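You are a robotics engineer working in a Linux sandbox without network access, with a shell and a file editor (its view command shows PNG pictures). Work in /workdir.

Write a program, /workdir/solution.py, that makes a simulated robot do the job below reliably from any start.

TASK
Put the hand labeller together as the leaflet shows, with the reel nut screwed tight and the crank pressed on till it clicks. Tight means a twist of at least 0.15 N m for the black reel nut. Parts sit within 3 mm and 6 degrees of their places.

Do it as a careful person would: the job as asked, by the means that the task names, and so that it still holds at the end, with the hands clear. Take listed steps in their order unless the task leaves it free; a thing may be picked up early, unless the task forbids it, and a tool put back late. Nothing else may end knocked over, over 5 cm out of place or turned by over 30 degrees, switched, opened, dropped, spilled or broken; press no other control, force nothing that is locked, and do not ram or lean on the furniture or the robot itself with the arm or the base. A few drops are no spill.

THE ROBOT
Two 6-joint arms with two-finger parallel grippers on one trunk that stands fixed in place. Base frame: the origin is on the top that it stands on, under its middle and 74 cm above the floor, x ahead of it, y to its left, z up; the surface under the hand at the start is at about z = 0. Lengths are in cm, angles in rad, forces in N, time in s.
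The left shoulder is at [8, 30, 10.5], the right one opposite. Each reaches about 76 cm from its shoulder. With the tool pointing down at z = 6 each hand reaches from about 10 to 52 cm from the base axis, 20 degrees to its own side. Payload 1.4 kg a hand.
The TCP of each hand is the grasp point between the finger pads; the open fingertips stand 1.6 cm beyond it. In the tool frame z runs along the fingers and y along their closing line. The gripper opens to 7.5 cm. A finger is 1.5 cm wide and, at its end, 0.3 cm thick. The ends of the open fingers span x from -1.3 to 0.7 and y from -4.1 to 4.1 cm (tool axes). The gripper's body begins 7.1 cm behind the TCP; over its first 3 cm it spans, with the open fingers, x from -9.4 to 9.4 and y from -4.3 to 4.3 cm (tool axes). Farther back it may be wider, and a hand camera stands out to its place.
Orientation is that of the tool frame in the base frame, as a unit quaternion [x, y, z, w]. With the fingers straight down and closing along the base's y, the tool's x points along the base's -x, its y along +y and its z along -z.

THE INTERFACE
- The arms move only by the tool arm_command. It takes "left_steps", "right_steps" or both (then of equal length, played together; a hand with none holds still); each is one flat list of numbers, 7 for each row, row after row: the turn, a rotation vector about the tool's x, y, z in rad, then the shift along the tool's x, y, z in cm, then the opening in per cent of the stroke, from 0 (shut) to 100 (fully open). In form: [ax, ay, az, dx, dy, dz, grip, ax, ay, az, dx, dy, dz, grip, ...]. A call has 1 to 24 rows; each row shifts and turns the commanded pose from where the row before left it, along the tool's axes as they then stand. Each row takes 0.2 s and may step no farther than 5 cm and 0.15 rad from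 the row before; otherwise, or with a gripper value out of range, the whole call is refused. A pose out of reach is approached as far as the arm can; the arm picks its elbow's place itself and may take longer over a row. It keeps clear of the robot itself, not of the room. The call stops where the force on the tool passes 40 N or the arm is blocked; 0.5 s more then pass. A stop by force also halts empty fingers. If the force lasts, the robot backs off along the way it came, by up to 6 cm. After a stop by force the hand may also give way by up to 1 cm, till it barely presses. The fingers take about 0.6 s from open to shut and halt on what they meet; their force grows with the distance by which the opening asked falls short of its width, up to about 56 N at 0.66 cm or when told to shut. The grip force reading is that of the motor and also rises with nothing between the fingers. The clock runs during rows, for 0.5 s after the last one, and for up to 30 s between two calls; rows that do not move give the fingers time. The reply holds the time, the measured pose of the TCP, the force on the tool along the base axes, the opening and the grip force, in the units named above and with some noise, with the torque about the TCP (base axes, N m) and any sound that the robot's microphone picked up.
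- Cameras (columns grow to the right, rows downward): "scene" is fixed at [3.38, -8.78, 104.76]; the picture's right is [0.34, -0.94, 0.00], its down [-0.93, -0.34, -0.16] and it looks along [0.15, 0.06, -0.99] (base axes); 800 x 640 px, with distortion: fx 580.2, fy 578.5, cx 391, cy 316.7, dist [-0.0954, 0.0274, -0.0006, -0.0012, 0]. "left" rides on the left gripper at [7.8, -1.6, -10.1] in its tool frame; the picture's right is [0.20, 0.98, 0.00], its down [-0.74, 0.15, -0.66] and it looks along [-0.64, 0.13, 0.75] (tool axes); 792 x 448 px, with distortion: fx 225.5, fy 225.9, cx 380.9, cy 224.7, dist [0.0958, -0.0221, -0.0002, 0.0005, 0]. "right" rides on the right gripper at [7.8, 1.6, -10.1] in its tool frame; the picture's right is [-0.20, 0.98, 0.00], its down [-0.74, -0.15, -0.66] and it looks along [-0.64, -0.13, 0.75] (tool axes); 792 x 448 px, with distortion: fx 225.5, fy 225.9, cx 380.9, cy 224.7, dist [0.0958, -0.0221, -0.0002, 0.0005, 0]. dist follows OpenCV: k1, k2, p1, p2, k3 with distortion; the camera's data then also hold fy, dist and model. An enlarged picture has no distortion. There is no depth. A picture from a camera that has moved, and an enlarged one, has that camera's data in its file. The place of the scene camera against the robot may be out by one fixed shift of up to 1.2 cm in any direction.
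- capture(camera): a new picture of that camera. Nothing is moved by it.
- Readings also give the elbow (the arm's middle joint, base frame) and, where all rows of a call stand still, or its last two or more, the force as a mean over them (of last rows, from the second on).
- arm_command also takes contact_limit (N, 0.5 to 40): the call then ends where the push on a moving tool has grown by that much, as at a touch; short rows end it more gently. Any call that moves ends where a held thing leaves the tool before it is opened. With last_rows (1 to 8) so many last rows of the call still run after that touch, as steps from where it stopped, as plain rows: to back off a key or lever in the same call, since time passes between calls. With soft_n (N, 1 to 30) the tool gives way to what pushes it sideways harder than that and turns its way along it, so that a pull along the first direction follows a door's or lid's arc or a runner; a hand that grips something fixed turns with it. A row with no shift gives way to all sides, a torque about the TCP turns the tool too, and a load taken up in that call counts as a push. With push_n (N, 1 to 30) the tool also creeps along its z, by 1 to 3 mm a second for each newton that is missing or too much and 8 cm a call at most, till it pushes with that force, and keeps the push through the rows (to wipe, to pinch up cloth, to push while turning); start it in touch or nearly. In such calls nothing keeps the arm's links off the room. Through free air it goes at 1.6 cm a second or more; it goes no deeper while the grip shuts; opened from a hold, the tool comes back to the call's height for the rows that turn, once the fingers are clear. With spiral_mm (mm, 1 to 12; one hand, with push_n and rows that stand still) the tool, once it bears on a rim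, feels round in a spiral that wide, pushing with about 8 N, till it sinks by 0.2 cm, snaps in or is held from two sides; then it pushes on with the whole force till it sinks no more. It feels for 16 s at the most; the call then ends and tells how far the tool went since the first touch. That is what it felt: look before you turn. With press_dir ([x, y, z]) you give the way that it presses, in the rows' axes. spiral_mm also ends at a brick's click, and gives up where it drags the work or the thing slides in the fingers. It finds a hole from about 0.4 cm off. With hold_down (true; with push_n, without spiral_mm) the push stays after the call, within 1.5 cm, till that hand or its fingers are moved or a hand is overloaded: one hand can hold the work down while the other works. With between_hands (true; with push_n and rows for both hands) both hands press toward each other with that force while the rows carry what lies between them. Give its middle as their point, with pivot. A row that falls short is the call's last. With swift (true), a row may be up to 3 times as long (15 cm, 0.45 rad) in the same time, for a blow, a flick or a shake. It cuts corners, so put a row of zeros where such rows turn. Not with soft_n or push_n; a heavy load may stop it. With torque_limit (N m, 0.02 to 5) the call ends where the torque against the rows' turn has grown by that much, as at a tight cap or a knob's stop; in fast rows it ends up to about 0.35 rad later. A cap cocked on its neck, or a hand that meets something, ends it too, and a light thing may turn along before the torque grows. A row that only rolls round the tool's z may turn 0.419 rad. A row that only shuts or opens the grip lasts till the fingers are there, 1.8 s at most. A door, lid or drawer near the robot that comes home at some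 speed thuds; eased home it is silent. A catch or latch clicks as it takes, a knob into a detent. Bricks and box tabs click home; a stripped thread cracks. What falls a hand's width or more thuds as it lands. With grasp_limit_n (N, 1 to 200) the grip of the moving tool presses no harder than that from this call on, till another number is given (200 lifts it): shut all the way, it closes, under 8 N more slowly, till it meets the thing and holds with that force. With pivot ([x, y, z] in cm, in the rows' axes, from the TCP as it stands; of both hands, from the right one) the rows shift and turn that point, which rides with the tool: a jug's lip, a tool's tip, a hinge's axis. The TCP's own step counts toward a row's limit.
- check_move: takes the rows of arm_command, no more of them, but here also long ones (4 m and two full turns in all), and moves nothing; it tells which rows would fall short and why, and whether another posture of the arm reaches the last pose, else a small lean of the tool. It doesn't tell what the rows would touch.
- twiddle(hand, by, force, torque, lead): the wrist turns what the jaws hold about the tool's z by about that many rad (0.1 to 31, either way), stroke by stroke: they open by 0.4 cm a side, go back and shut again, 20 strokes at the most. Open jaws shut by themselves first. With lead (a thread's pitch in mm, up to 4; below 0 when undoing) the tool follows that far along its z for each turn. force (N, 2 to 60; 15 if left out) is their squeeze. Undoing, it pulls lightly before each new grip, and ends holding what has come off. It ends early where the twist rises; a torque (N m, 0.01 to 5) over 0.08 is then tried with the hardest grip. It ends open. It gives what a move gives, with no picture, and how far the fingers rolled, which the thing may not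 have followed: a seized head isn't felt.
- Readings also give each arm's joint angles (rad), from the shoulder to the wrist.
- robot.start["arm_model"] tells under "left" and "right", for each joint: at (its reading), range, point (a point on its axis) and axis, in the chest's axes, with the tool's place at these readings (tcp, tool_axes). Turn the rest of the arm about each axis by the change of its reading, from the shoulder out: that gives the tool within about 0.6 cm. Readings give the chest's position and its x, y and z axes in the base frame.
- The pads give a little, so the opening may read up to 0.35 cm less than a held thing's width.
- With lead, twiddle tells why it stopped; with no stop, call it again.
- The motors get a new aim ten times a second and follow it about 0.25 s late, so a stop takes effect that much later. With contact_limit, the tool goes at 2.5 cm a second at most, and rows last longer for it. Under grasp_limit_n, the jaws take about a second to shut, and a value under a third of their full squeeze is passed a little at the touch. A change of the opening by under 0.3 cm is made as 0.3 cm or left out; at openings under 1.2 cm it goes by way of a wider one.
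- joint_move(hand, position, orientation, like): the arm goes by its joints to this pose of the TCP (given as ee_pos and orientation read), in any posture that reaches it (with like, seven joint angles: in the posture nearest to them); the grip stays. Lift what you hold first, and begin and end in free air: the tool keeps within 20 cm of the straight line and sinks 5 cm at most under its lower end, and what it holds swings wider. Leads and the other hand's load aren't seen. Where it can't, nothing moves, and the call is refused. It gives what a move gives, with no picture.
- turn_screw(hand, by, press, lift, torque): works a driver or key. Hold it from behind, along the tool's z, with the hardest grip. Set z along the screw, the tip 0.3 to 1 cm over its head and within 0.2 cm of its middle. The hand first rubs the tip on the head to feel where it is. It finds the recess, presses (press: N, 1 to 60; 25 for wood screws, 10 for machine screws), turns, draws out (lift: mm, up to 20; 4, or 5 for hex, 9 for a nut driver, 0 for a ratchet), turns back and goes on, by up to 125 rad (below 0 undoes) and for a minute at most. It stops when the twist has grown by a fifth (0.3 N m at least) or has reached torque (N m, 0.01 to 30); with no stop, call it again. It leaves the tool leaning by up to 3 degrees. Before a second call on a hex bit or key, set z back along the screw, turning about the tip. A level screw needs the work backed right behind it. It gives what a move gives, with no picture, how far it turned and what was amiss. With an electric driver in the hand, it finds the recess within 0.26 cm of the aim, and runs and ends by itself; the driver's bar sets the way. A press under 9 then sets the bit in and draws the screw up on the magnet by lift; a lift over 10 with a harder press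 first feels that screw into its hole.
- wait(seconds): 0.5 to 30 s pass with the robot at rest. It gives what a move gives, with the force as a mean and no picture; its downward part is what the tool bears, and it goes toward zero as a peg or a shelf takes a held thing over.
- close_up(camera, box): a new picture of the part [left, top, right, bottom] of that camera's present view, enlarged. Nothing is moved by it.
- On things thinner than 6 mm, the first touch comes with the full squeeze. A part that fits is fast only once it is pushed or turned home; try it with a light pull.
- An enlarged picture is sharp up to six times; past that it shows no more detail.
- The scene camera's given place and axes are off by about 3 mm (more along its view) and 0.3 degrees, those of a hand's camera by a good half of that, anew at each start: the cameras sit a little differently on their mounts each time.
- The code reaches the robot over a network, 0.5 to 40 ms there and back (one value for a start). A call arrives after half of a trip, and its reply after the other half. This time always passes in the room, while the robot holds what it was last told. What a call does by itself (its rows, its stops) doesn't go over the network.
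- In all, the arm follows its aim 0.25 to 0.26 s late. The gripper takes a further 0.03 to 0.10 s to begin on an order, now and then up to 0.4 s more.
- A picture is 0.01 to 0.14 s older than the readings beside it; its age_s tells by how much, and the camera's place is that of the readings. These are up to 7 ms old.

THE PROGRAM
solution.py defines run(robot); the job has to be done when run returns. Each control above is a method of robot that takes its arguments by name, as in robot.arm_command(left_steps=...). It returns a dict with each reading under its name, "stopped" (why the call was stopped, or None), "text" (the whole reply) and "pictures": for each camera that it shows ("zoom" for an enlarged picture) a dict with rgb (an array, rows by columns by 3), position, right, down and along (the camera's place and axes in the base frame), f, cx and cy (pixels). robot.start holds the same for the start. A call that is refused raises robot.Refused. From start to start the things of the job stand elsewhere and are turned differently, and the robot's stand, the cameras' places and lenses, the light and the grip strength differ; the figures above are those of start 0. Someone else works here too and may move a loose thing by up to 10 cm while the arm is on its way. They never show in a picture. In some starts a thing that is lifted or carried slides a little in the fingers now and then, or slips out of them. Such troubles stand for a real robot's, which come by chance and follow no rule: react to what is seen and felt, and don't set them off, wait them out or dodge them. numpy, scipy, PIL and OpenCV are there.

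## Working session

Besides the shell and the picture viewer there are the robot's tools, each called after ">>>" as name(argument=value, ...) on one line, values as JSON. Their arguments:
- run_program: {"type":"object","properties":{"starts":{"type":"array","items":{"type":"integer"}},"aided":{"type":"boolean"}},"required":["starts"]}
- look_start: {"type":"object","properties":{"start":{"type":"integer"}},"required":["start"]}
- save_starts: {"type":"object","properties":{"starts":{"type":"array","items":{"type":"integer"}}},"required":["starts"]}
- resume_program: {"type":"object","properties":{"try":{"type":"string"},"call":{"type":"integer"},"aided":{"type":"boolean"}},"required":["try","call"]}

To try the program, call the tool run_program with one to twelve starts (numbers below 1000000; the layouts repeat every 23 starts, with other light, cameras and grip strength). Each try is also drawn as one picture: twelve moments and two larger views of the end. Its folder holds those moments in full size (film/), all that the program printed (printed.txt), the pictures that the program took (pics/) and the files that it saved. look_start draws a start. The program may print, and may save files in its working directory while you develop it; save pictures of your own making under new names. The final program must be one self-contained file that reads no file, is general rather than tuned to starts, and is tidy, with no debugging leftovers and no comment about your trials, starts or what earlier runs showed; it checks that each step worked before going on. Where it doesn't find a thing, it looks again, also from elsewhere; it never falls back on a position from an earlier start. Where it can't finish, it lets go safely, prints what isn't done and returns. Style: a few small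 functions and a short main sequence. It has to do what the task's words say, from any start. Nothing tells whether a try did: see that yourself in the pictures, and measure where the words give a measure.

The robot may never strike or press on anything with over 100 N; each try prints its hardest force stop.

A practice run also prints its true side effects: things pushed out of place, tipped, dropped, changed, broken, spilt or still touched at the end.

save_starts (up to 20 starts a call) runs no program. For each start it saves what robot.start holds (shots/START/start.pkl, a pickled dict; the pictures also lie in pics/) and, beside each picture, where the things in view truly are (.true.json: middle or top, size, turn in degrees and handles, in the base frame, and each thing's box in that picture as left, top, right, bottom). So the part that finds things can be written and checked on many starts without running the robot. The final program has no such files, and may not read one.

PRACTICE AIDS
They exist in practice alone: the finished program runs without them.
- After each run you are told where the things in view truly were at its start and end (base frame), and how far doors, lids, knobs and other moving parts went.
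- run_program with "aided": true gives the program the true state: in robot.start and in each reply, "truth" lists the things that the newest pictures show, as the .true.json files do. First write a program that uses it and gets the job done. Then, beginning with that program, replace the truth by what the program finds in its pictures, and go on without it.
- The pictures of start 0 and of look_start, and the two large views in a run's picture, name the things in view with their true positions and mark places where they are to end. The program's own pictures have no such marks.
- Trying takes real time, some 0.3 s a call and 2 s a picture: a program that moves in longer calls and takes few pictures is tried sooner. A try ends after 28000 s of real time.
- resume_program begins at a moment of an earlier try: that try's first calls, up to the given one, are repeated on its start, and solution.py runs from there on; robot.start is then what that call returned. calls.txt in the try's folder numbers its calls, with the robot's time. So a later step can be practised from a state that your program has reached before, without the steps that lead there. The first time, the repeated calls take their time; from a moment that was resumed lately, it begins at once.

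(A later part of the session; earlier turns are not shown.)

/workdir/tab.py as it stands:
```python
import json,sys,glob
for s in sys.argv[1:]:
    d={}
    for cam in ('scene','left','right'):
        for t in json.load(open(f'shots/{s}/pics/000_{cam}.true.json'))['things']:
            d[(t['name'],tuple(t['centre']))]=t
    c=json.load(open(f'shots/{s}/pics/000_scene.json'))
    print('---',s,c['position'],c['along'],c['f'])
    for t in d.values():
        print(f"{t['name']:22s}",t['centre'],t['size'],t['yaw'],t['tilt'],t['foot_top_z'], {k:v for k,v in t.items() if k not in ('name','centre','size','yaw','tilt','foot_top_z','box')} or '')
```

View /workdir/pics/m0.png

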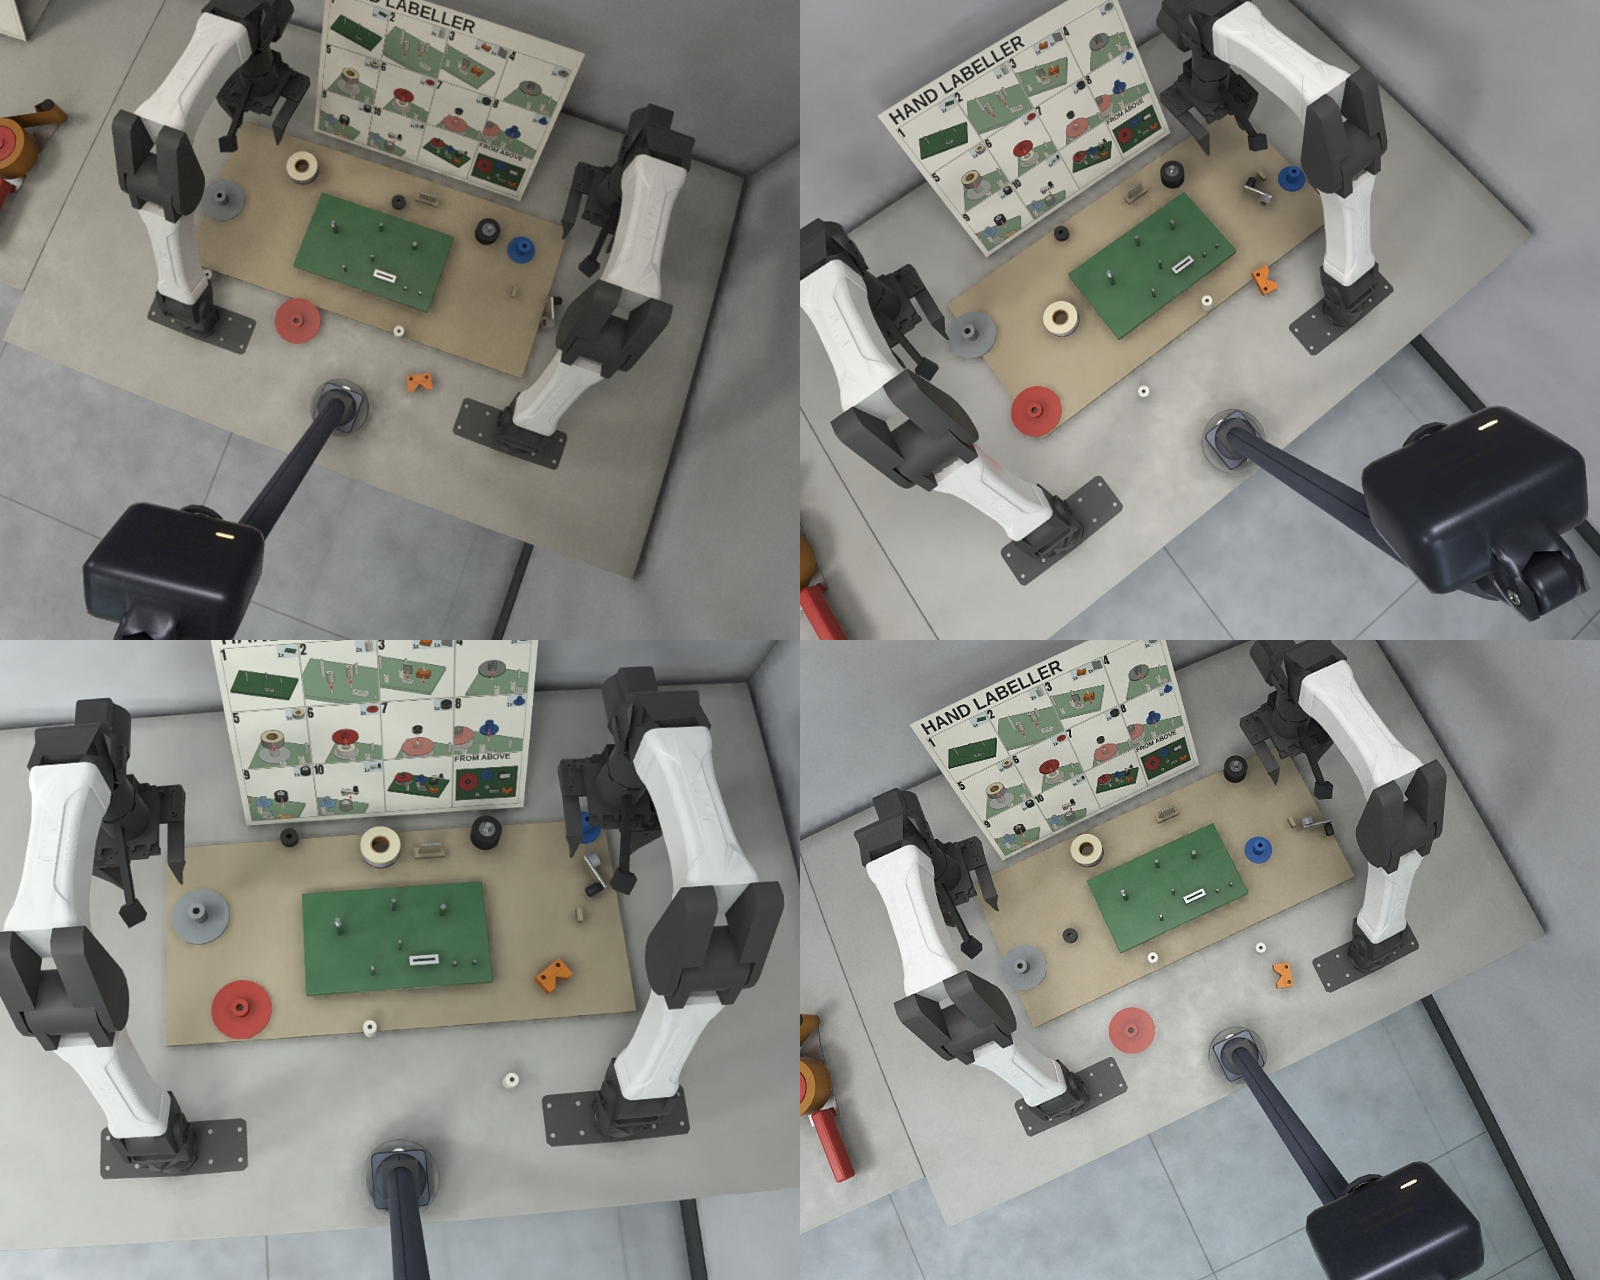

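View /workdir/pics/m1.png

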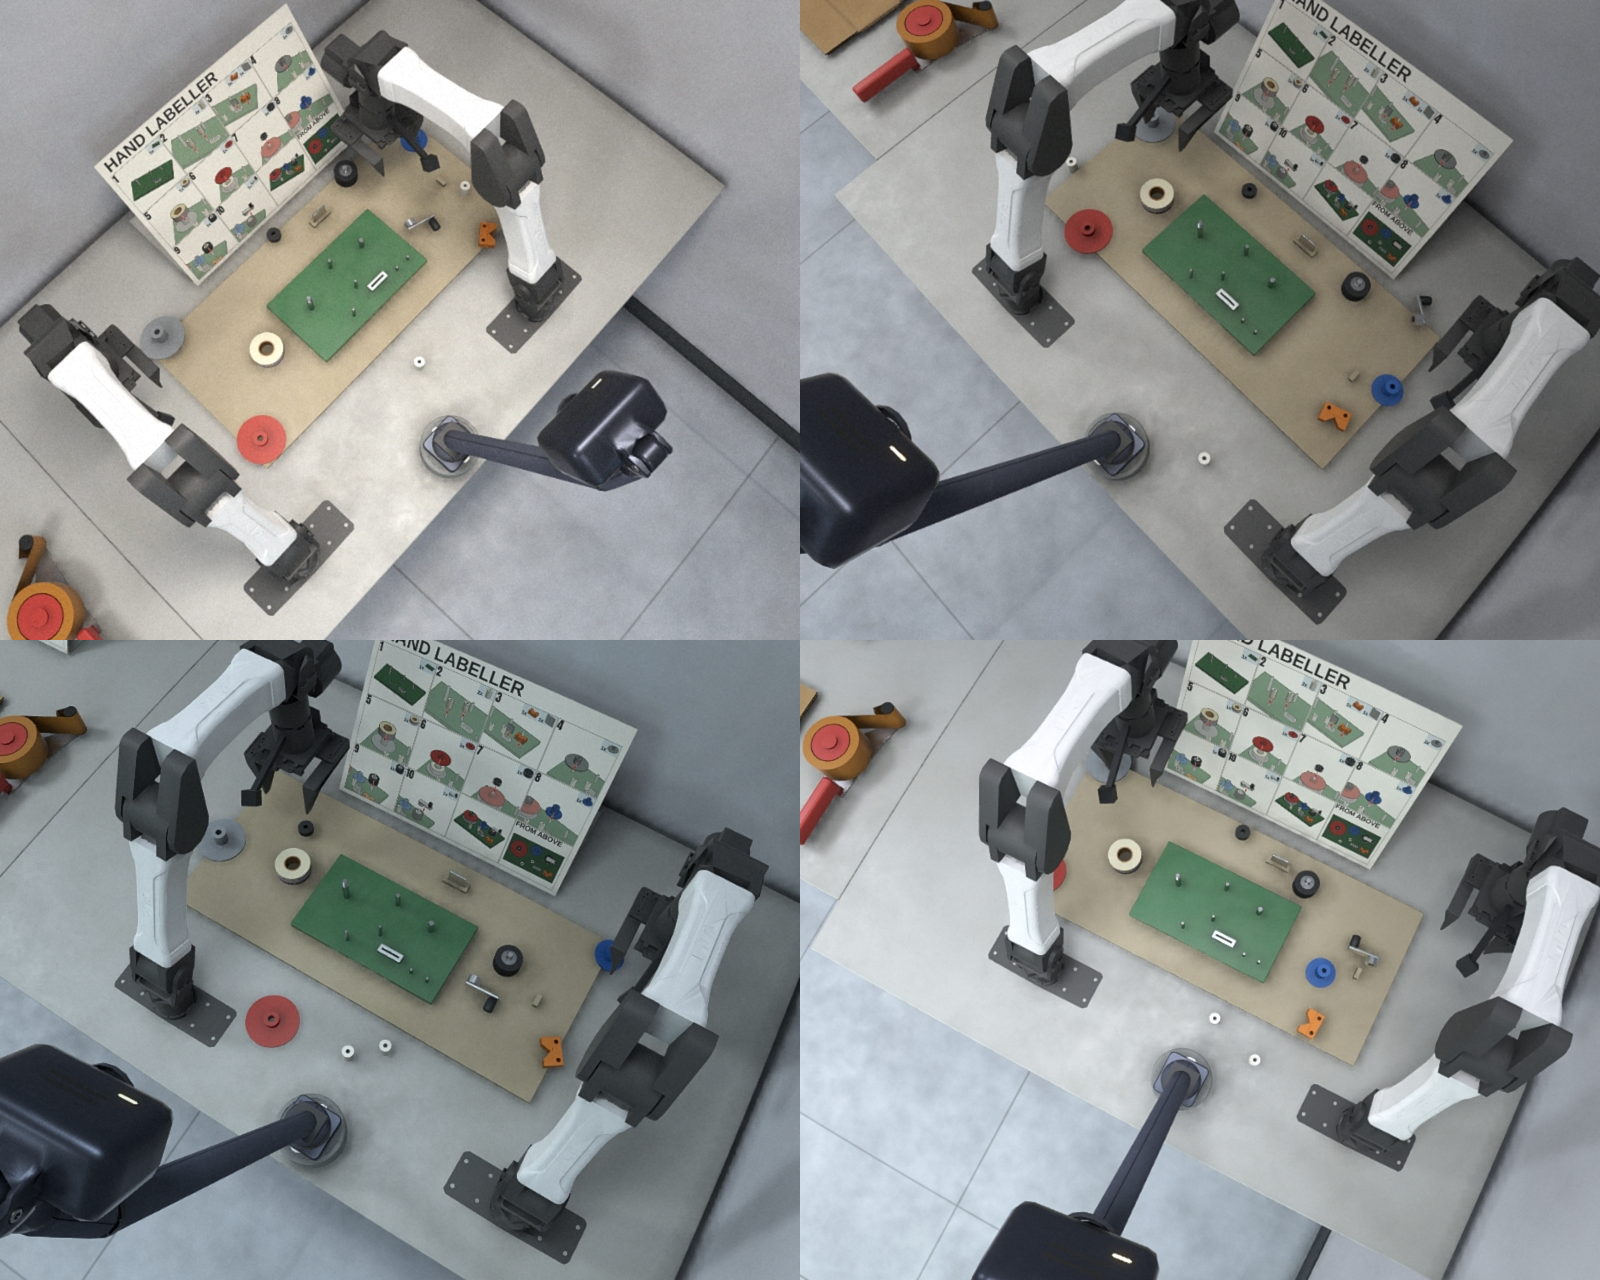

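View /workdir/pics/m2.png

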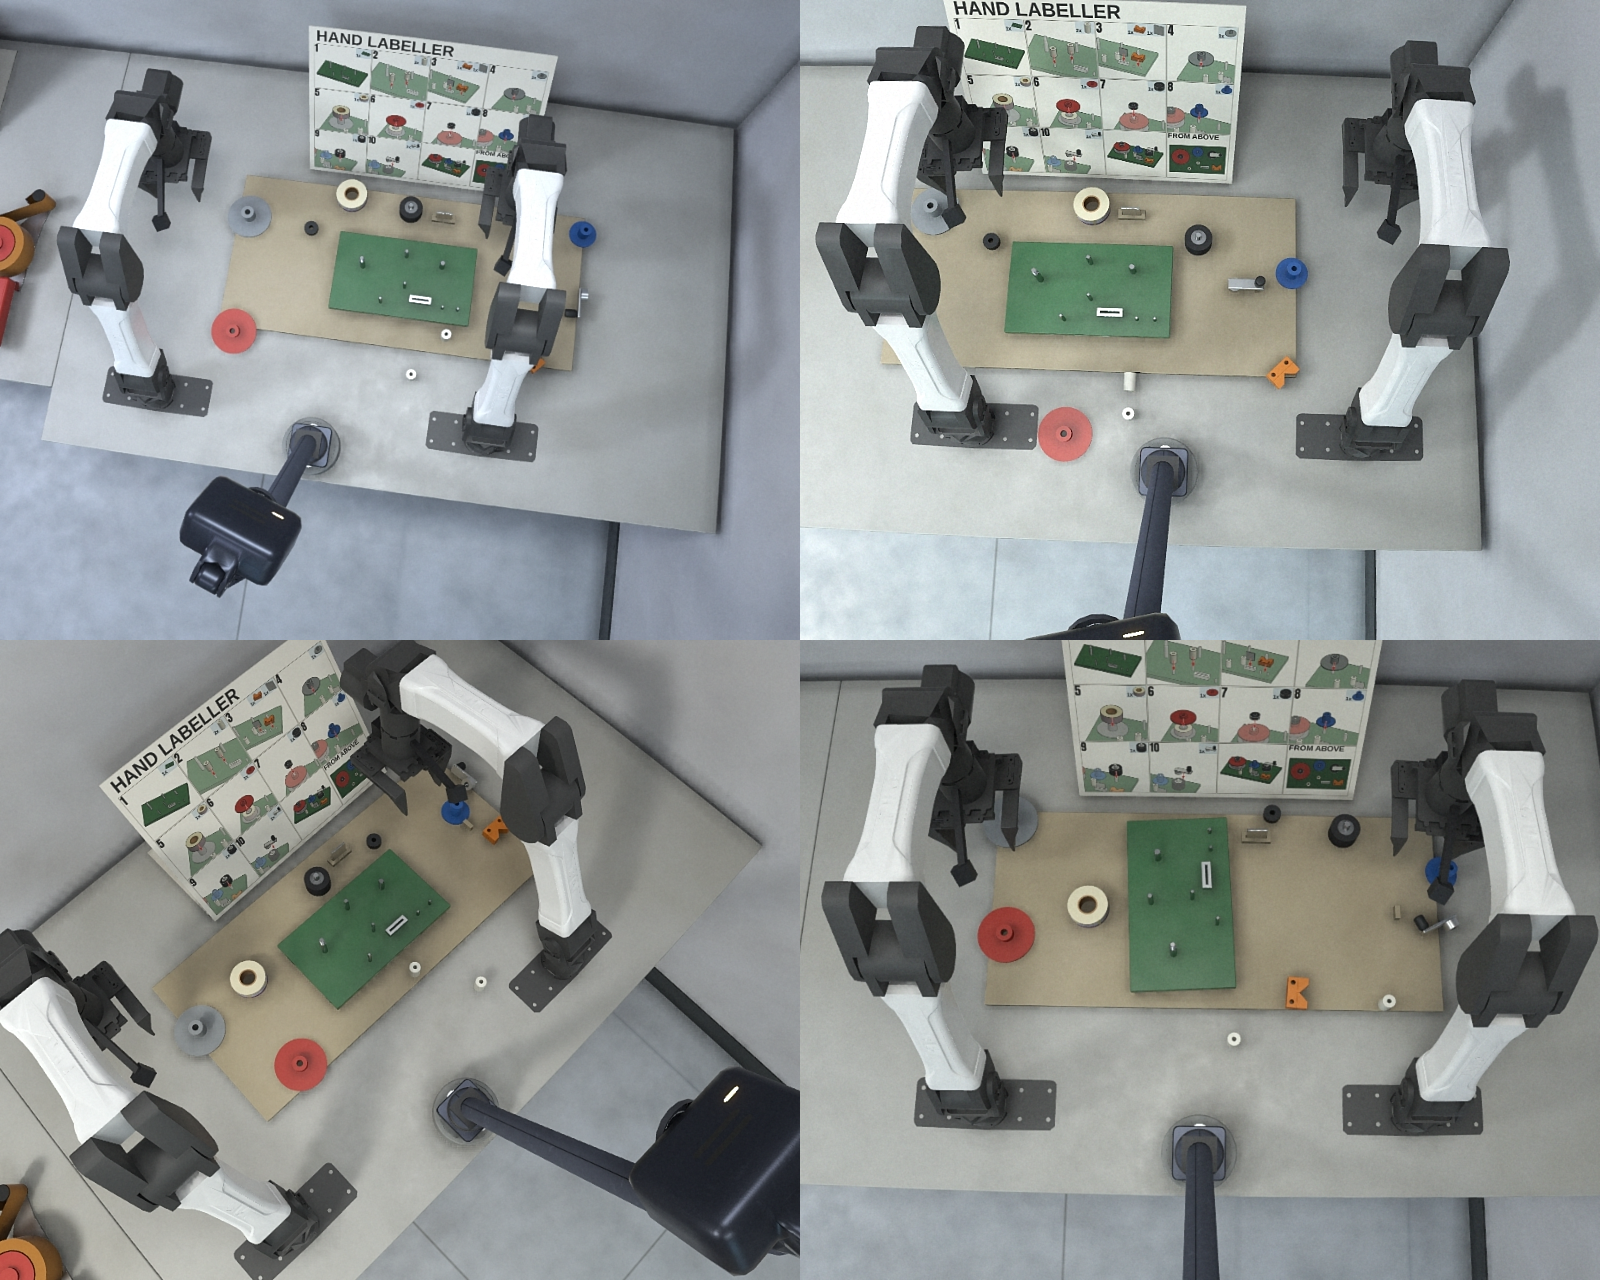

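```bash
cd /workdir; cat > solution.py <<'EOF'
import numpy as np, pickle, time, os
from scipy.spatial.transform import Rotation as Rot
np.set_printoptions(precision=3,suppress=True,linewidth=200)
LOG=[]
def show(tag,r,h='right'):
    R=Rot.from_quat(r[h+'_orientation']).as_matrix()
    print(tag,'t',r['t'],r[h+'_ee_pos'],r[h+'_orientation'],'q',r[h+'_joint angles'],'F',r[h+'_force'],r['stopped'],list(r['pictures']))
def run(robot):
    print(os.getcwd(), os.listdir('.'), os.path.exists('/workdir/tab.py'), os.cpu_count())
    print([a for a in dir(robot) if not a.startswith('_')])
    show('start',robot.start)
    def go(tag,rows,**k):
        t=time.time()
        r=robot.arm_command(right_steps=[float(v) for row in rows for v in row],**k)
        show(tag+' %.2f'%(time.time()-t),r); return r
    Z=[0,0,0,0,0,0,100]
    r=go('zero',[Z]); print(r['text']); print(r.keys())
    for i in range(2): go('zero',[Z])
    go('move',[[0,0,0,1.5,3,0,100]]*8)
    for i in range(2): go('zero',[Z])
    for ax in (3,4,5):
        for s in (1,-1):
            for i in range(6):
                row=list(Z); row[ax]=0.15*s
                go(f'ax{ax} {s}',[row])
    t=time.time(); r=robot.capture(camera='right'); print(time.time()-t, r.keys(), r['text'])
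    t=time.time(); r=robot.close_up(camera='right',box=[200,0,600,226]); print(time.time()-t, r.keys(), r['text'], r['pictures']['zoom']['rgb'].shape)
    t=time.time(); r=robot.close_up(camera='right',box=[0,0,792,448]); print(time.time()-t, r['text'], r['pictures']['zoom']['rgb'].shape)
    t=time.time(); r=robot.close_up(camera='right',box=[300,100,400,300]); print(time.time()-t, r['text'], r['pictures']['zoom']['rgb'].shape)
    t=time.time(); r=robot.check_move(right_steps=[0,0,0,30,0,0,100]); print(time.time()-t, r)
    t=time.time(); r=robot.wait(seconds=1); print(time.time()-t, r['text'])
    t=time.time(); r=robot.joint_move(hand='right',position=[25,-20,12],orientation=[0,1,0,0]); print(time.time()-t, r['text'])
EOF
```

```text
(no output)
```

>>> run_program(starts=[0])

```text
start 0: the program ran to its end; ended at 34 s after 49 calls; force stops 0; side effects: none; picture: runs/003_start0/film.png
truly, at the start (base frame, cm): labeller base middle [28.6, 4.4, 4.3], turned -89.0 degrees; grey reel hub middle [28.6, 34.9, 2.1], turned 35.0 degrees; ampoule label roll middle [39.4, 22.7, 1.9], turned -20.0 degrees; red reel cover middle [11.9, 13.0, 1.1], turned 162.0 degrees; white guide roller middle [14.0, 31.3, 1.4], turned 13.0 degrees; white guide roller middle [16.1, -5.1, 2.2], turned 174.0 degrees; steel peel plate middle [41.7, -1.5, 2.5], turned -89.0 degrees; blue take-up spool middle [38.6, -21.1, 2.3], turned -54.0 degrees; black drive drum middle [39.3, -14.0, 2.8], turned -89.0 degrees; orange ampoule nest middle [9.0, -11.6, 0.8], turned 116.0 degrees; black reel nut middle [39.3, 3.4, 1.5], turned -45.0 degrees; crank middle [29.4, -30.2, 1.1], turned 23.0 degrees; labeller work board middle [30.6, 4.4, 1.0], turned -89.0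 degrees; labeller leaflet middle [57.5, 3.0, 13.3], turned -90.0 degrees
truly, at the end (base frame, cm): labeller base middle [28.6, 4.4, 4.3], turned -89.0 degrees; grey reel hub middle [28.6, 34.9, 2.1], turned 35.0 degrees; ampoule label roll middle [39.4, 22.7, 1.9], turned -20.0 degrees; red reel cover middle [11.9, 13.0, 1.1], turned 162.0 degrees; white guide roller middle [14.0, 31.3, 1.4], turned 13.0 degrees; white guide roller middle [16.1, -5.1, 2.2], turned 174.0 degrees; steel peel plate middle [41.7, -1.5, 2.5], turned -89.0 degrees; blue take-up spool middle [38.6, -21.1, 2.3], turned -54.0 degrees; black drive drum middle [39.3, -14.0, 2.8], turned -89.0 degrees; orange ampoule nest middle [9.0, -11.6, 0.8], turned 116.0 degrees; black reel nut middle [39.3, 3.4, 1.5], turned -45.0 degrees; crank middle [29.4, -30.2, 1.1], turned 23.0 degrees; labeller work board middle [30.6, 4.4, 1.0], turned -89.0 degrees; labeller leaflet middle [57.5, 3.0, 13.3], turned -90.0 degrees
1, 1.377, 1.569, 0.752] F [-3.4, -1.3, -1.9] None []
ax5 -1 0.50 t 31.8 [28.13, -5.55, 13.07] [0.004, 1.0, 0.005, 0.003] q [0.742, 0.332, 0.0, 1.414, 1.384, 1.569, 0.752] F [-2.9, -1.9, -1.4] None []
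0.9178140163421631 dict_keys(['stopped', 'text', 'taken', 'pictures']) taken
0.6788220405578613 dict_keys(['stopped', 'text', '2.09 times; it has an f, cx and cy of its own', 'pictures']) 2.09 times; it has an f, cx and cy of its own (447, 792, 3)
0.7772326469421387 1.02 times; it has an f, cx and cy of its own (447, 792, 3)
0.6777234077453613 2.29 times; it has an f, cx and cy of its own (447, 792, 3)
0.1690809726715088 {'stopped': None, 'text': "right hand would fall short: row 1 (row 1: the arm would meet the robot's body; short by 3.0 cm and 0.0 rad; no clear posture reaches the last pose from here)", 'right hand would fall short': "row 1 (row 1: the arm would meet the robot's body; short by 3.0 cm and 0.0 rad; no clear posture reaches the last pose from here)", 'pictures': {}}
1.3485345840454102 t: 33.4
left_ee_pos: [39.94, 29.73, 11.67]
left_orientation: [-0.002, 1.0, -0.003, 0.005]
left_force: [-0.3, 0.2, -0.8]
left_mean force: [-0.09, -0.04, 0.02]
left_wrist_torque: [-0.01, -0.04, 0.02]
left_width: 7.51
left_grasp_force: 0.1
left_joint angles: [0.003, 0.428, 0.0, 1.333, 1.372, 1.566, 0.009]
left_elbow: [18.99, 29.91, 34.49]
right_ee_pos: [28.16, -5.58, 13.08]
right_orientation: [0.004, 1.0, 0.005, 0.003]
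right_force: [-2.0, -1.4, -1.0]
right_mean force: [-1.8, -1.15, -1.08]
right_wrist_torque: [0.06, 0.04, -0.03]
right_width: 7.51
right_grasp_force: 0.1
right_joint angles: [0.742, 0.332, 0.0, 1.414, 1.384, 1.569, 0.75]
right_elbow: [13.8, -22.82, 35.5]
chest position: [0.0, -0.01, 10.52]
chest axes: [[1.0, 0.0, 0.0], [0.0, 1.0, 0.0], [0.0, 0.0, 1.0]]
0.9956293106079102 t: 34.4
left_ee_pos: [39.94, 29.71, 11.67]
left_orientation: [-0.002, 1.0, -0.003, 0.005]
left_force: [-0.7, 0.3, -0.1]
left_wrist_torque: [0.01, 0.0, -0.01]
left_width: 7.51
left_grasp_force: 0.1
left_joint angles: [0.005, 0.428, 0.0, 1.333, 1.372, 1.566, 0.009]
left_elbow: [18.99, 29.91, 34.49]
right_ee_pos: [24.95, -20.09, 12.02]
right_orientation: [0.003, 1.0, -0.003, -0.003]
right_force: [2.5, 1.0, 1.6]
right_wrist_torque: [-0.06, 0.03, -0.04]
right_width: 7.51
right_grasp_force: 0.1
right_joint angles: [0.403, -0.063, 0.0, 1.906, 1.307, 1.573, 0.408]
right_elbow: [6.29, -29.9, 36.9]
chest position: [0.0, -0.01, 10.52]
chest axes: [[1.0, 0.0, 0.0], [0.0, 1.0, 0.0], [0.0, 0.0, 1.0]]
```

```bash
cd /workdir; ls runs; cut -c1-260 runs/003_start0/printed.txt; tail -8 runs/003_start0/calls.txt | cut -c1-200; ls runs/003_start0/pics
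```

```text
002_start0
003_start0
/workdir/runs/003_start0 ['.link', 'solution.py', 'printed.txt', 'pics'] True 2
['Refused', 'start']
start t 0.0 [39.96, -29.74, 13.05] [0.003, 1.0, 0.002, 0.004] q [0.003, 0.433, 0.0, 1.272, 1.428, 1.567, 0.009] F [-1.3, -0.6, -0.3] None ['scene', 'right', 'left']
zero 0.81 t 0.8 [39.97, -29.73, 13.05] [0.003, 1.0, 0.002, 0.004] q [0.003, 0.433, 0.0, 1.272, 1.428, 1.567, 0.009] F [-0.1, 0.5, 0.2] None []
t: 0.8
left_ee_pos: [39.94, 29.72, 11.68]
left_orientation: [-0.002, 1.0, -0.003, 0.005]
left_force: [-0.9, 0.0, 0.2]
left_mean force: [0.01, 0.24, 0.1]
left_wrist_torque: [-0.01, -0.03, 0.01]
left_width: 7.51
left_grasp_force: 0.1
left_joint angles: [0.003, 0.428, 0.0, 1.333, 1.372, 1.566, 0.009]
left_elbow: [18.99, 29.91, 34.49]
right_ee_pos: [39.97, -29.73, 13.05]
right_orientation: [0.003, 1.0, 0.002, 0.004]
right_force: [-0.1, 0.5, 0.2]
right_mean force: [-0.05, 0.1, -0.09]
right_wrist_torque: [0.0, -0.04, -0.02]
right_width: 7.51
right_grasp_force: 0.1
right_joint angles: [0.003, 0.433, 0.0, 1.272, 1.428, 1.567, 0.009]
right_elbow: [19.09, -29.91, 34.52]
right joints allow a turn about the tool's z of: [2.094, -2.094]
chest position: [0.0, -0.01, 10.52]
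chest axes: [[1.0, 0.0, 0.0], [0.0, 1.0, 0.0], [0.0, 0.0, 1.0]]
dict_keys(['stopped', 'text', 't', 'left_ee_pos', 'left_orientation', 'left_force', 'left_mean force', 'left_wrist_torque', 'left_width', 'left_grasp_force', 'left_joint angles', 'left_elbow', 'right_ee_pos', 'right_orientation', 'right_force', 'right_mean for
zero 0.75 t 1.5 [39.97, -29.73, 13.05] [0.003, 1.0, 0.002, 0.004] q [0.003, 0.433, 0.0, 1.272, 1.428, 1.567, 0.009] F [-0.2, 0.0, -0.7] None []
zero 0.58 t 2.2 [39.97, -29.73, 13.05] [0.003, 1.0, 0.002, 0.004] q [0.003, 0.433, 0.0, 1.272, 1.428, 1.567, 0.009] F [-0.3, 0.2, 0.3] None []
move 2.22 t 4.3 [28.1, -5.82, 12.94] [0.001, 1.0, 0.006, 0.004] q [0.738, 0.321, 0.0, 1.433, 1.374, 1.567, 0.74] F [-2.5, -2.5, -2.1] None []
zero 0.43 t 5.1 [28.1, -5.79, 12.94] [0.0, 1.0, 0.006, 0.004] q [0.738, 0.321, 0.0, 1.433, 1.374, 1.567, 0.74] F [-1.8, -1.0, -0.7] None []
zero 1.03 t 5.8 [28.1, -5.79, 12.94] [0.0, 1.0, 0.006, 0.004] q [0.738, 0.321, 0.0, 1.433, 1.374, 1.567, 0.74] F [-3.0, -2.4, -1.7] None []
ax3 1 0.76 t 6.5 [27.97, -5.72, 12.93] [0.0, 1.0, 0.006, 0.004] q [0.742, 0.321, 0.0, 1.431, 1.375, 1.567, 0.744] F [-1.0, -1.7, -0.8] None []
ax3 1 0.76 t 7.2 [27.81, -5.69, 12.94] [0.001, 1.0, 0.004, 0.003] q [0.747, 0.321, 0.0, 1.433, 1.377, 1.567, 0.747] F [-1.2, -1.6, -1.7] None []
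ax3 1 0.73 t 8.0 [27.69, -5.64, 12.92] [0.001, 1.0, 0.004, 0.002] q [0.749, 0.319, 0.0, 1.436, 1.377, 1.567, 0.75] F [2.3, 1.7, 1.2] None []
ax3 1 0.71 t 8.7 [27.49, -5.66, 12.96] [0.001, 1.0, 0.004, 0.002] q [0.754, 0.314, 0.0, 1.442, 1.377, 1.567, 0.756] F [2.1, 1.5, 1.5] None []
ax3 1 0.77 t 9.4 [27.3, -5.61, 12.99] [0.001, 1.0, 0.004, 0.002] q [0.757, 0.311, 0.0, 1.445, 1.379, 1.567, 0.759] F [2.3, 1.5, 1.3] None []
ax3 1 0.78 t 10.1 [27.26, -5.65, 13.04] [0.001, 1.0, 0.004, 0.002] q [0.757, 0.307, 0.0, 1.447, 1.379, 1.567, 0.759] F [2.2, 1.5, 1.2] None []
ax3 -1 1.09 t 10.8 [27.28, -5.66, 13.02] [0.001, 1.0, 0.004, 0.002] q [0.756, 0.307, 0.0, 1.447, 1.377, 1.567, 0.759] F [1.8, 1.1, 1.4] None []
ax3 -1 0.66 t 11.6 [27.38, -5.69, 13.05] [0.002, 1.0, 0.004, 0.003] q [0.754, 0.309, 0.0, 1.445, 1.379, 1.567, 0.757] F [-2.7, -2.7, -1.3] None []
ax3 -1 0.64 t 12.3 [27.59, -5.6, 13.07] [0.003, 1.0, 0.005, 0.004] q [0.752, 0.314, 0.0, 1.436, 1.379, 1.567, 0.757] F [-2.4, -1.5, -1.1] None []
ax3 -1 0.54 t 13.0 [27.71, -5.62, 13.12] [0.004, 1.0, 0.005, 0.004] q [0.749, 0.316, 0.0, 1.433, 1.381, 1.567, 0.757] F [-1.7, -1.9, -1.6] None []
ax3 -1 0.52 t 13.7 [27.87, -5.57, 13.13] [0.004, 1.0, 0.005, 0.004] q [0.747, 0.321, 0.0, 1.424, 1.382, 1.567, 0.756] F [-2.5, -2.2, -0.8] None []
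ax3 -1 0.54 t 14.4 [28.01, -5.54, 13.13] [0.005, 1.0, 0.005, 0.004] q [0.745, 0.328, 0.0, 1.415, 1.386, 1.567, 0.754] F [-2.5, -1.9, -1.5] None []
ax4 1 0.75 t 15.2 [28.0, -5.49, 13.09] [0.004, 1.0, 0.005, 0.004] q [0.745, 0.328, 0.0, 1.415, 1.384, 1.567, 0.754] F [-1.4, -1.4, -0.6] None []
ax4 1 1.02 t 15.9 [27.91, -5.38, 13.04] [0.003, 1.0, 0.005, 0.003] q [0.75, 0.332, 0.0, 1.415, 1.384, 1.567, 0.756] F [-2.1, -2.3, -1.5] None []
ax4 1 0.51 t 16.6 [27.95, -5.2, 13.06] [0.002, 1.0, 0.005, 0.004] q [0.754, 0.337, 0.0, 1.407, 1.386, 1.567, 0.756] F [-2.2, -1.8, -1.5] None []
ax4 1 0.52 t 17.3 [28.03, -5.1, 13.08] [0.001, 1.0, 0.005, 0.004] q [0.754, 0.342, 0.0, 1.398, 1.389, 1.567, 0.756] F [-2.5, -2.8, -0.6] None []
ax4 1 0.49 t 18.1 [27.97, -4.95, 13.06] [0.001, 1.0, 0.005, 0.004] q [0.757, 0.346, 0.0, 1.396, 1.388, 1.567, 0.761] F [-2.4, -2.3, -0.9] None []
ax4 1 0.52 t 18.8 [28.0, -4.74, 13.07] [0.001, 1.0, 0.006, 0.004] q [0.761, 0.351, 0.0, 1.388, 1.391, 1.567, 0.763] F [-2.6, -2.5, -1.7] None []
ax4 -1 0.48 t 19.5 [28.04, -4.82, 13.07] [0.002, 1.0, 0.005, 0.004] q [0.759, 0.349, 0.0, 1.389, 1.391, 1.567, 0.763] F [1.8, 1.1, 1.4] None []
ax4 -1 0.54 t 20.2 [28.01, -4.98, 13.04] [0.003, 1.0, 0.004, 0.003] q [0.756, 0.347, 0.0, 1.395, 1.391, 1.567, 0.763] F [1.9, 2.3, 1.0] None []
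ax4 -1 0.98 t 20.9 [27.98, -5.18, 12.97] [0.004, 1.0, 0.003, 0.001] q [0.752, 0.342, 0.0, 1.403, 1.389, 1.567, 0.761] F [2.9, 2.5, 0.9] None []
ax4 -1 0.49 t 21.7 [28.0, -5.34, 13.01] [0.005, 1.0, 0.003, 0.001] q [0.749, 0.339, 0.0, 1.407, 1.389, 1.567, 0.759] F [2.4, 2.7, 0.0] None []
ax4 -1 0.61 t 22.4 [28.0, -5.46, 13.0] [0.005, 1.0, 0.003, 0.001] q [0.747, 0.337, 0.0, 1.412, 1.389, 1.567, 0.757] F [1.5, 3.7, 1.8] None []
ax4 -1 0.50 t 23.1 [27.96, -5.58, 13.04] [0.005, 1.0, 0.003, 0.001] q [0.745, 0.333, 0.0, 1.414, 1.389, 1.567, 0.756] F [2.5, 1.9, 1.0] None []
ax5 1 0.51 t 23.8 [27.92, -5.67, 12.88] [0.005, 1.0, 0.002, 0.0] q [0.744, 0.332, 0.0, 1.422, 1.386, 1.567, 0.754] F [-0.6, 0.2, -1.4] None []
ax5 1 0.57 t 24.6 [27.98, -5.65, 12.73] [0.005, 1.0, 0.003, 0.001] q [0.744, 0.33, 0.0, 1.429, 1.379, 1.567, 0.754] F [1.5, 1.7, 1.5] None []
ax5 1 0.59 t 25.3 [28.0, -5.66, 12.66] [0.005, 1.0, 0.003, 0.001] q [0.744, 0.33, 0.0, 1.433, 1.374, 1.567, 0.752] F [2.4, 2.3, 2.5] None []
ax5 1 1.14 t 26.0 [28.0, -5.59, 12.55] [0.005, 1.0, 0.003, 0.001] q [0.744, 0.332, 0.0, 1.436, 1.37, 1.567, 0.752] F [-0.1, 0.9, 0.6] None []
ax5 1 0.73 t 26.7 [28.01, -5.63, 12.34] [0.005, 1.0, 0.003, 0.001] q [0.744, 0.33, 0.0, 1.445, 1.36, 1.567, 0.752] F [0.5, 1.1, 1.7] None []
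ax5 1 0.72 t 27.4 [28.03, -5.64, 12.25] [0.005, 1.0, 0.003, 0.001] q [0.744, 0.33, 0.0, 1.449, 1.356, 1.567, 0.752] F [0.9, 1.0, 0.7] None []
ax5 -1 0.72 t 28.2 [28.03, -5.64, 12.3] [0.005, 1.0, 0.003, 0.001] q [0.744, 0.33, 0.0, 1.447, 1.358, 1.567, 0.752] F [-0.9, -1.3, -1.4] None []
ax5 -1 0.46 t 28.9 [28.1, -5.58, 12.41] [0.005, 1.0, 0.004, 0.003] q [0.742, 0.33, 0.0, 1.44, 1.361, 1.567, 0.752] F [-1.0, -1.1, -1.2] None []
ax5 -1 0.50 t 29.6 [28.12, -5.54, 12.59] [0.004, 1.0, 0.005, 0.003] q [0.744, 0.33, 0.0, 1.433, 1.367, 1.567, 0.752] F [-2.0, -1.0, -1.9] None []
ax5 -1 0.73 t 30.3 [28.14, -5.56, 12.79] [0.005, 1.0, 0.005, 0.003] q [0.742, 0.33, 0.0, 1.426, 1.372, 1.569, 0.752] F [-2.0, -1.1, -1.1] None []
ax5 -1 1.21 t 31.1 [28.17, -5.53, 12.88] [0.004, 1.0, 0.005, 0.004] q [0.742, 0.332, 0.0, 1.421, 1.377, 1.569, 0.752] F [-3.4, -1.3, -1.9] None []
ax5 -1 0.50 t 31.8 [28.13, -5.55, 13.07] [0.004, 1.0, 0.005, 0.003] q [0.742, 0.332, 0.0, 1.414, 1.384, 1.569, 0.752] F [-2.9, -1.9, -1.4] None []
0.9178140163421631 dict_keys(['stopped', 'text', 'taken', 'pictures']) taken
0.6788220405578613 dict_keys(['stopped', 'text', '2.09 times; it has an f, cx and cy of its own', 'pictures']) 2.09 times; it has an f, cx and cy of its own (447, 792, 3)
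0.7772326469421387 1.02 times; it has an f, cx and cy of its own (447, 792, 3)
0.6777234077453613 2.29 times; it has an f, cx and cy of its own (447, 792, 3)
0.1690809726715088 {'stopped': None, 'text': "right hand would fall short: row 1 (row 1: the arm would meet the robot's body; short by 3.0 cm and 0.0 rad; no clear posture reaches the last pose from here)", 'right hand would fall short': "row 1 (row 1: the arm
1.3485345840454102 t: 33.4
left_ee_pos: [39.94, 29.73, 11.67]
left_orientation: [-0.002, 1.0, -0.003, 0.005]
left_force: [-0.3, 0.2, -0.8]
left_mean force: [-0.09, -0.04, 0.02]
left_wrist_torque: [-0.01, -0.04, 0.02]
left_width: 7.51
left_grasp_force: 0.1
left_joint angles: [0.003, 0.428, 0.0, 1.333, 1.372, 1.566, 0.009]
left_elbow: [18.99, 29.91, 34.49]
right_ee_pos: [28.16, -5.58, 13.08]
right_orientation: [0.004, 1.0, 0.005, 0.003]
right_force: [-2.0, -1.4, -1.0]
right_mean force: [-1.8, -1.15, -1.08]
right_wrist_torque: [0.06, 0.04, -0.03]
right_width: 7.51
right_grasp_force: 0.1
right_joint angles: [0.742, 0.332, 0.0, 1.414, 1.384, 1.569, 0.75]
right_elbow: [13.8, -22.82, 35.5]
chest position: [0.0, -0.01, 10.52]
chest axes: [[1.0, 0.0, 0.0], [0.0, 1.0, 0.0], [0.0, 0.0, 1.0]]
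0.9956293106079102 t: 34.4
left_ee_pos: [39.94, 29.71, 11.67]
left_orientation: [-0.002, 1.0, -0.003, 0.005]
left_force: [-0.7, 0.3, -0.1]
left_wrist_torque: [0.01, 0.0, -0.01]
left_width: 7.51
left_grasp_force: 0.1
left_joint angles: [0.005, 0.428, 0.0, 1.333, 1.372, 1.566, 0.009]
left_elbow: [18.99, 29.91, 34.49]
right_ee_pos: [24.95, -20.09, 12.02]
right_orientation: [0.003, 1.0, -0.003, -0.003]
right_force: [2.5, 1.0, 1.6]
right_wrist_torque: [-0.06, 0.03, -0.04]
right_width: 7.51
right_grasp_force: 0.1
right_joint angles: [0.403, -0.063, 0.0, 1.906, 1.307, 1.573, 0.408]
right_elbow: [6.29, -29.9, 36.9]
chest position: [0.0, -0.01, 10.52]
chest axes: [[1.0, 0.0, 0.0], [0.0, 1.0, 0.0], [0.0, 0.0, 1.0]]
42 31.8 s arm_command
43 31.8 s capture
44 31.8 s close_up
45 31.8 s close_up
46 31.9 s close_up
47 31.9 s check_move
48 33.4 s wait
49 34.4 s joint_move
000_left.json
000_left.png
000_right.json
000_right.png
000_scene.json
000_scene.png
049_right.json
049_right.png
050_zoom.json
050_zoom.png
051_zoom.json
051_zoom.png
052_zoom.json
052_zoom.png
```

View /workdir/runs/003_start0/pics/049_right.png

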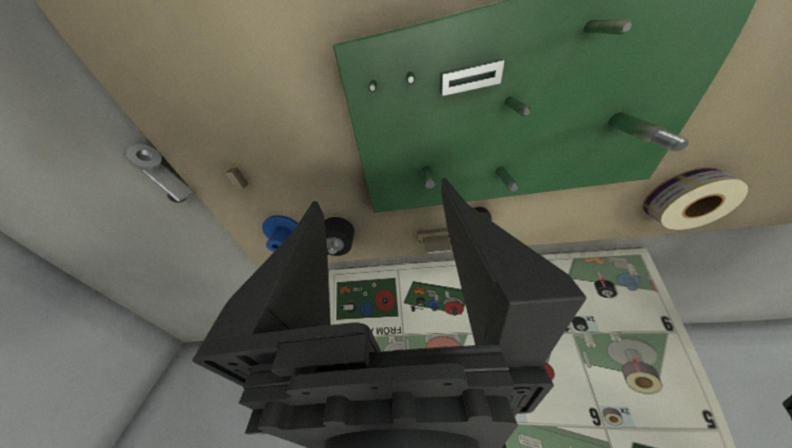

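View /workdir/runs/003_start0/pics/050_zoom.png

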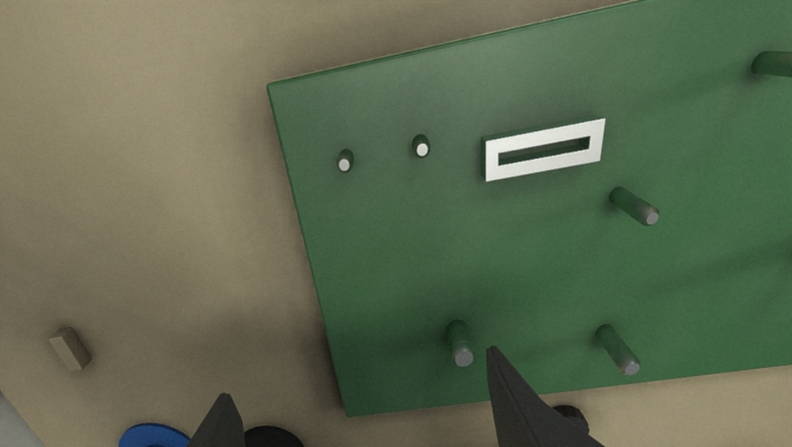

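```bash
cd /workdir; for f in runs/003_start0/pics/0{49_right,50_zoom,51_zoom,52_zoom}.json; do cat $f; echo; done; for s in 0 1 2 3 4 5; do cat shots/$s/pics/000_right.json; echo; done; python3 - <<'EOF'
import pickle
for s in range(4):
    d=pickle.load(open(f'shots/{s}/start.pkl','rb'))
    print(d['right_ee_pos'],d['left_ee_pos'],d['chest position'],d['arm_model']['right']['point'],d['right_width'])
print(d['pictures']['right'].keys())
EOF
```

```text
{"position": [20.36, -3.89, 23.19], "right": [0.2123, 0.9772, 0.0122], "down": [0.7317, -0.1672, 0.6609], "along": [0.6478, -0.1313, -0.7504], "f": 225.5, "cx": 380.9, "cy": 224.7, "fy": 225.9, "dist": [0.0958, -0.0221, -0.0002, 0.0005, 0], "model": "radial", "age_s": 0.024}
{"position": [20.36, -3.89, 23.19], "right": [0.2123, 0.9772, 0.0123], "down": [0.7316, -0.1673, 0.6609], "along": [0.6479, -0.1312, -0.7503], "f": 472.1, "cx": 361.5, "cy": 442.0, "age_s": 0.021}
{"position": [20.37, -3.9, 23.19], "right": [0.2125, 0.9771, 0.0123], "down": [0.7316, -0.1674, 0.6609], "along": [0.6479, -0.1314, -0.7503], "f": 230.1, "cx": 372.3, "cy": 223.9, "age_s": 0.041}
{"position": [20.38, -3.91, 23.19], "right": [0.2126, 0.9771, 0.0123], "down": [0.7316, -0.1675, 0.6609], "along": [0.6478, -0.1315, -0.7503], "f": 515.6, "cx": 465.5, "cy": 277.0, "age_s": 0.027}
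{"position": [32.15, -28.08, 23.17], "right": [0.2088, 0.978, 0.0063], "down": [0.7318, -0.1606, 0.6623], "along": [0.6487, -0.1337, -0.7492], "f": 225.5, "cx": 380.9, "cy": 224.7, "fy": 225.9, "dist": [0.0958, -0.0221, -0.0002, 0.0005, 0], "model": "radial", "age_s": 0.026}
{"position": [32.02, -28.16, 23.36], "right": [0.2064, 0.9785, 0.004], "down": [0.7401, -0.1587, 0.6535], "along": [0.6401, -0.1319, -0.7569], "f": 225.5, "cx": 380.9, "cy": 224.7, "fy": 225.9, "dist": [0.0958, -0.0221, -0.0002, 0.0005, 0], "model": "radial", "age_s": 0.052}
{"position": [31.87, -28.2, 23.33], "right": [0.2075, 0.9782, 0.0036], "down": [0.7386, -0.1591, 0.6551], "along": [0.6415, -0.1333, -0.7555], "f": 225.5, "cx": 380.9, "cy": 224.7, "fy": 225.9, "dist": [0.0958, -0.0221, -0.0002, 0.0005, 0], "model": "radial", "age_s": 0.044}
{"position": [32.01, -28.09, 23.27], "right": [0.2077, 0.9781, 0.0064], "down": [0.7379, -0.161, 0.6555], "along": [0.6422, -0.1313, -0.7552], "f": 225.5, "cx": 380.9, "cy": 224.7, "fy": 225.9, "dist": [0.0958, -0.0221, -0.0002, 0.0005, 0], "model": "radial", "age_s": 0.129}
{"position": [32.11, -28.18, 23.3], "right": [0.2094, 0.9778, 0.0063], "down": [0.7374, -0.162, 0.6557], "along": [0.6422, -0.1326, -0.755], "f": 225.5, "cx": 380.9, "cy": 224.7, "fy": 225.9, "dist": [0.0958, -0.0221, -0.0002, 0.0005, 0], "model": "radial", "age_s": 0.023}
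{"position": [32.11, -28.05, 23.23], "right": [0.2062, 0.9785, 0.0069], "down": [0.734, -0.1593, 0.6601], "along": [0.647, -0.1311, -0.7511], "f": 225.5, "cx": 380.9, "cy": 224.7, "fy": 225.9, "dist": [0.0958, -0.0221, -0.0002, 0.0005, 0], "model": "radial", "age_s": 0.047}
[39.96, -29.74, 13.05] [39.94, 29.73, 11.68] [0.0, -0.01, 10.52] [[6.0, -30.0, -4.09], [8.0, -29.99, 0.0], [8.0, -29.99, 0.0], [19.09, -29.95, 23.96], [44.17, -29.85, 26.63], [48.18, -29.83, 19.26], [44.26, -29.83, 15.7]] 7.51
[39.66, -29.78, 13.13] [39.95, 29.78, 11.98] [-0.0, -0.02, 10.49] [[6.0, -30.0, -4.09], [8.0, -29.99, 0.0], [8.0, -29.99, 0.0], [19.08, -29.96, 23.96], [44.16, -29.88, 26.65], [48.09, -29.87, 19.23], [44.12, -29.87, 15.72]] 7.5
[39.71, -29.76, 13.12] [39.8, 29.72, 13.16] [-0.0, 0.0, 10.5] [[6.0, -30.0, -4.09], [8.0, -29.99, 0.0], [8.0, -29.99, 0.0], [19.08, -29.94, 23.97], [44.16, -29.84, 26.64], [48.1, -29.82, 19.23], [44.14, -29.82, 15.71]] 7.5
[39.79, -29.76, 13.1] [39.88, 29.79, 13.21] [-0.01, -0.0, 10.5] [[6.0, -30.0, -4.09], [8.0, -29.99, 0.0], [8.0, -29.99, 0.0], [19.09, -29.95, 23.96], [44.17, -29.86, 26.63], [48.13, -29.85, 19.23], [44.18, -29.84, 15.7]] 7.51
dict_keys(['position', 'right', 'down', 'along', 'f', 'cx', 'cy', 'fy', 'dist', 'model', 'age_s', 'rgb'])
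```

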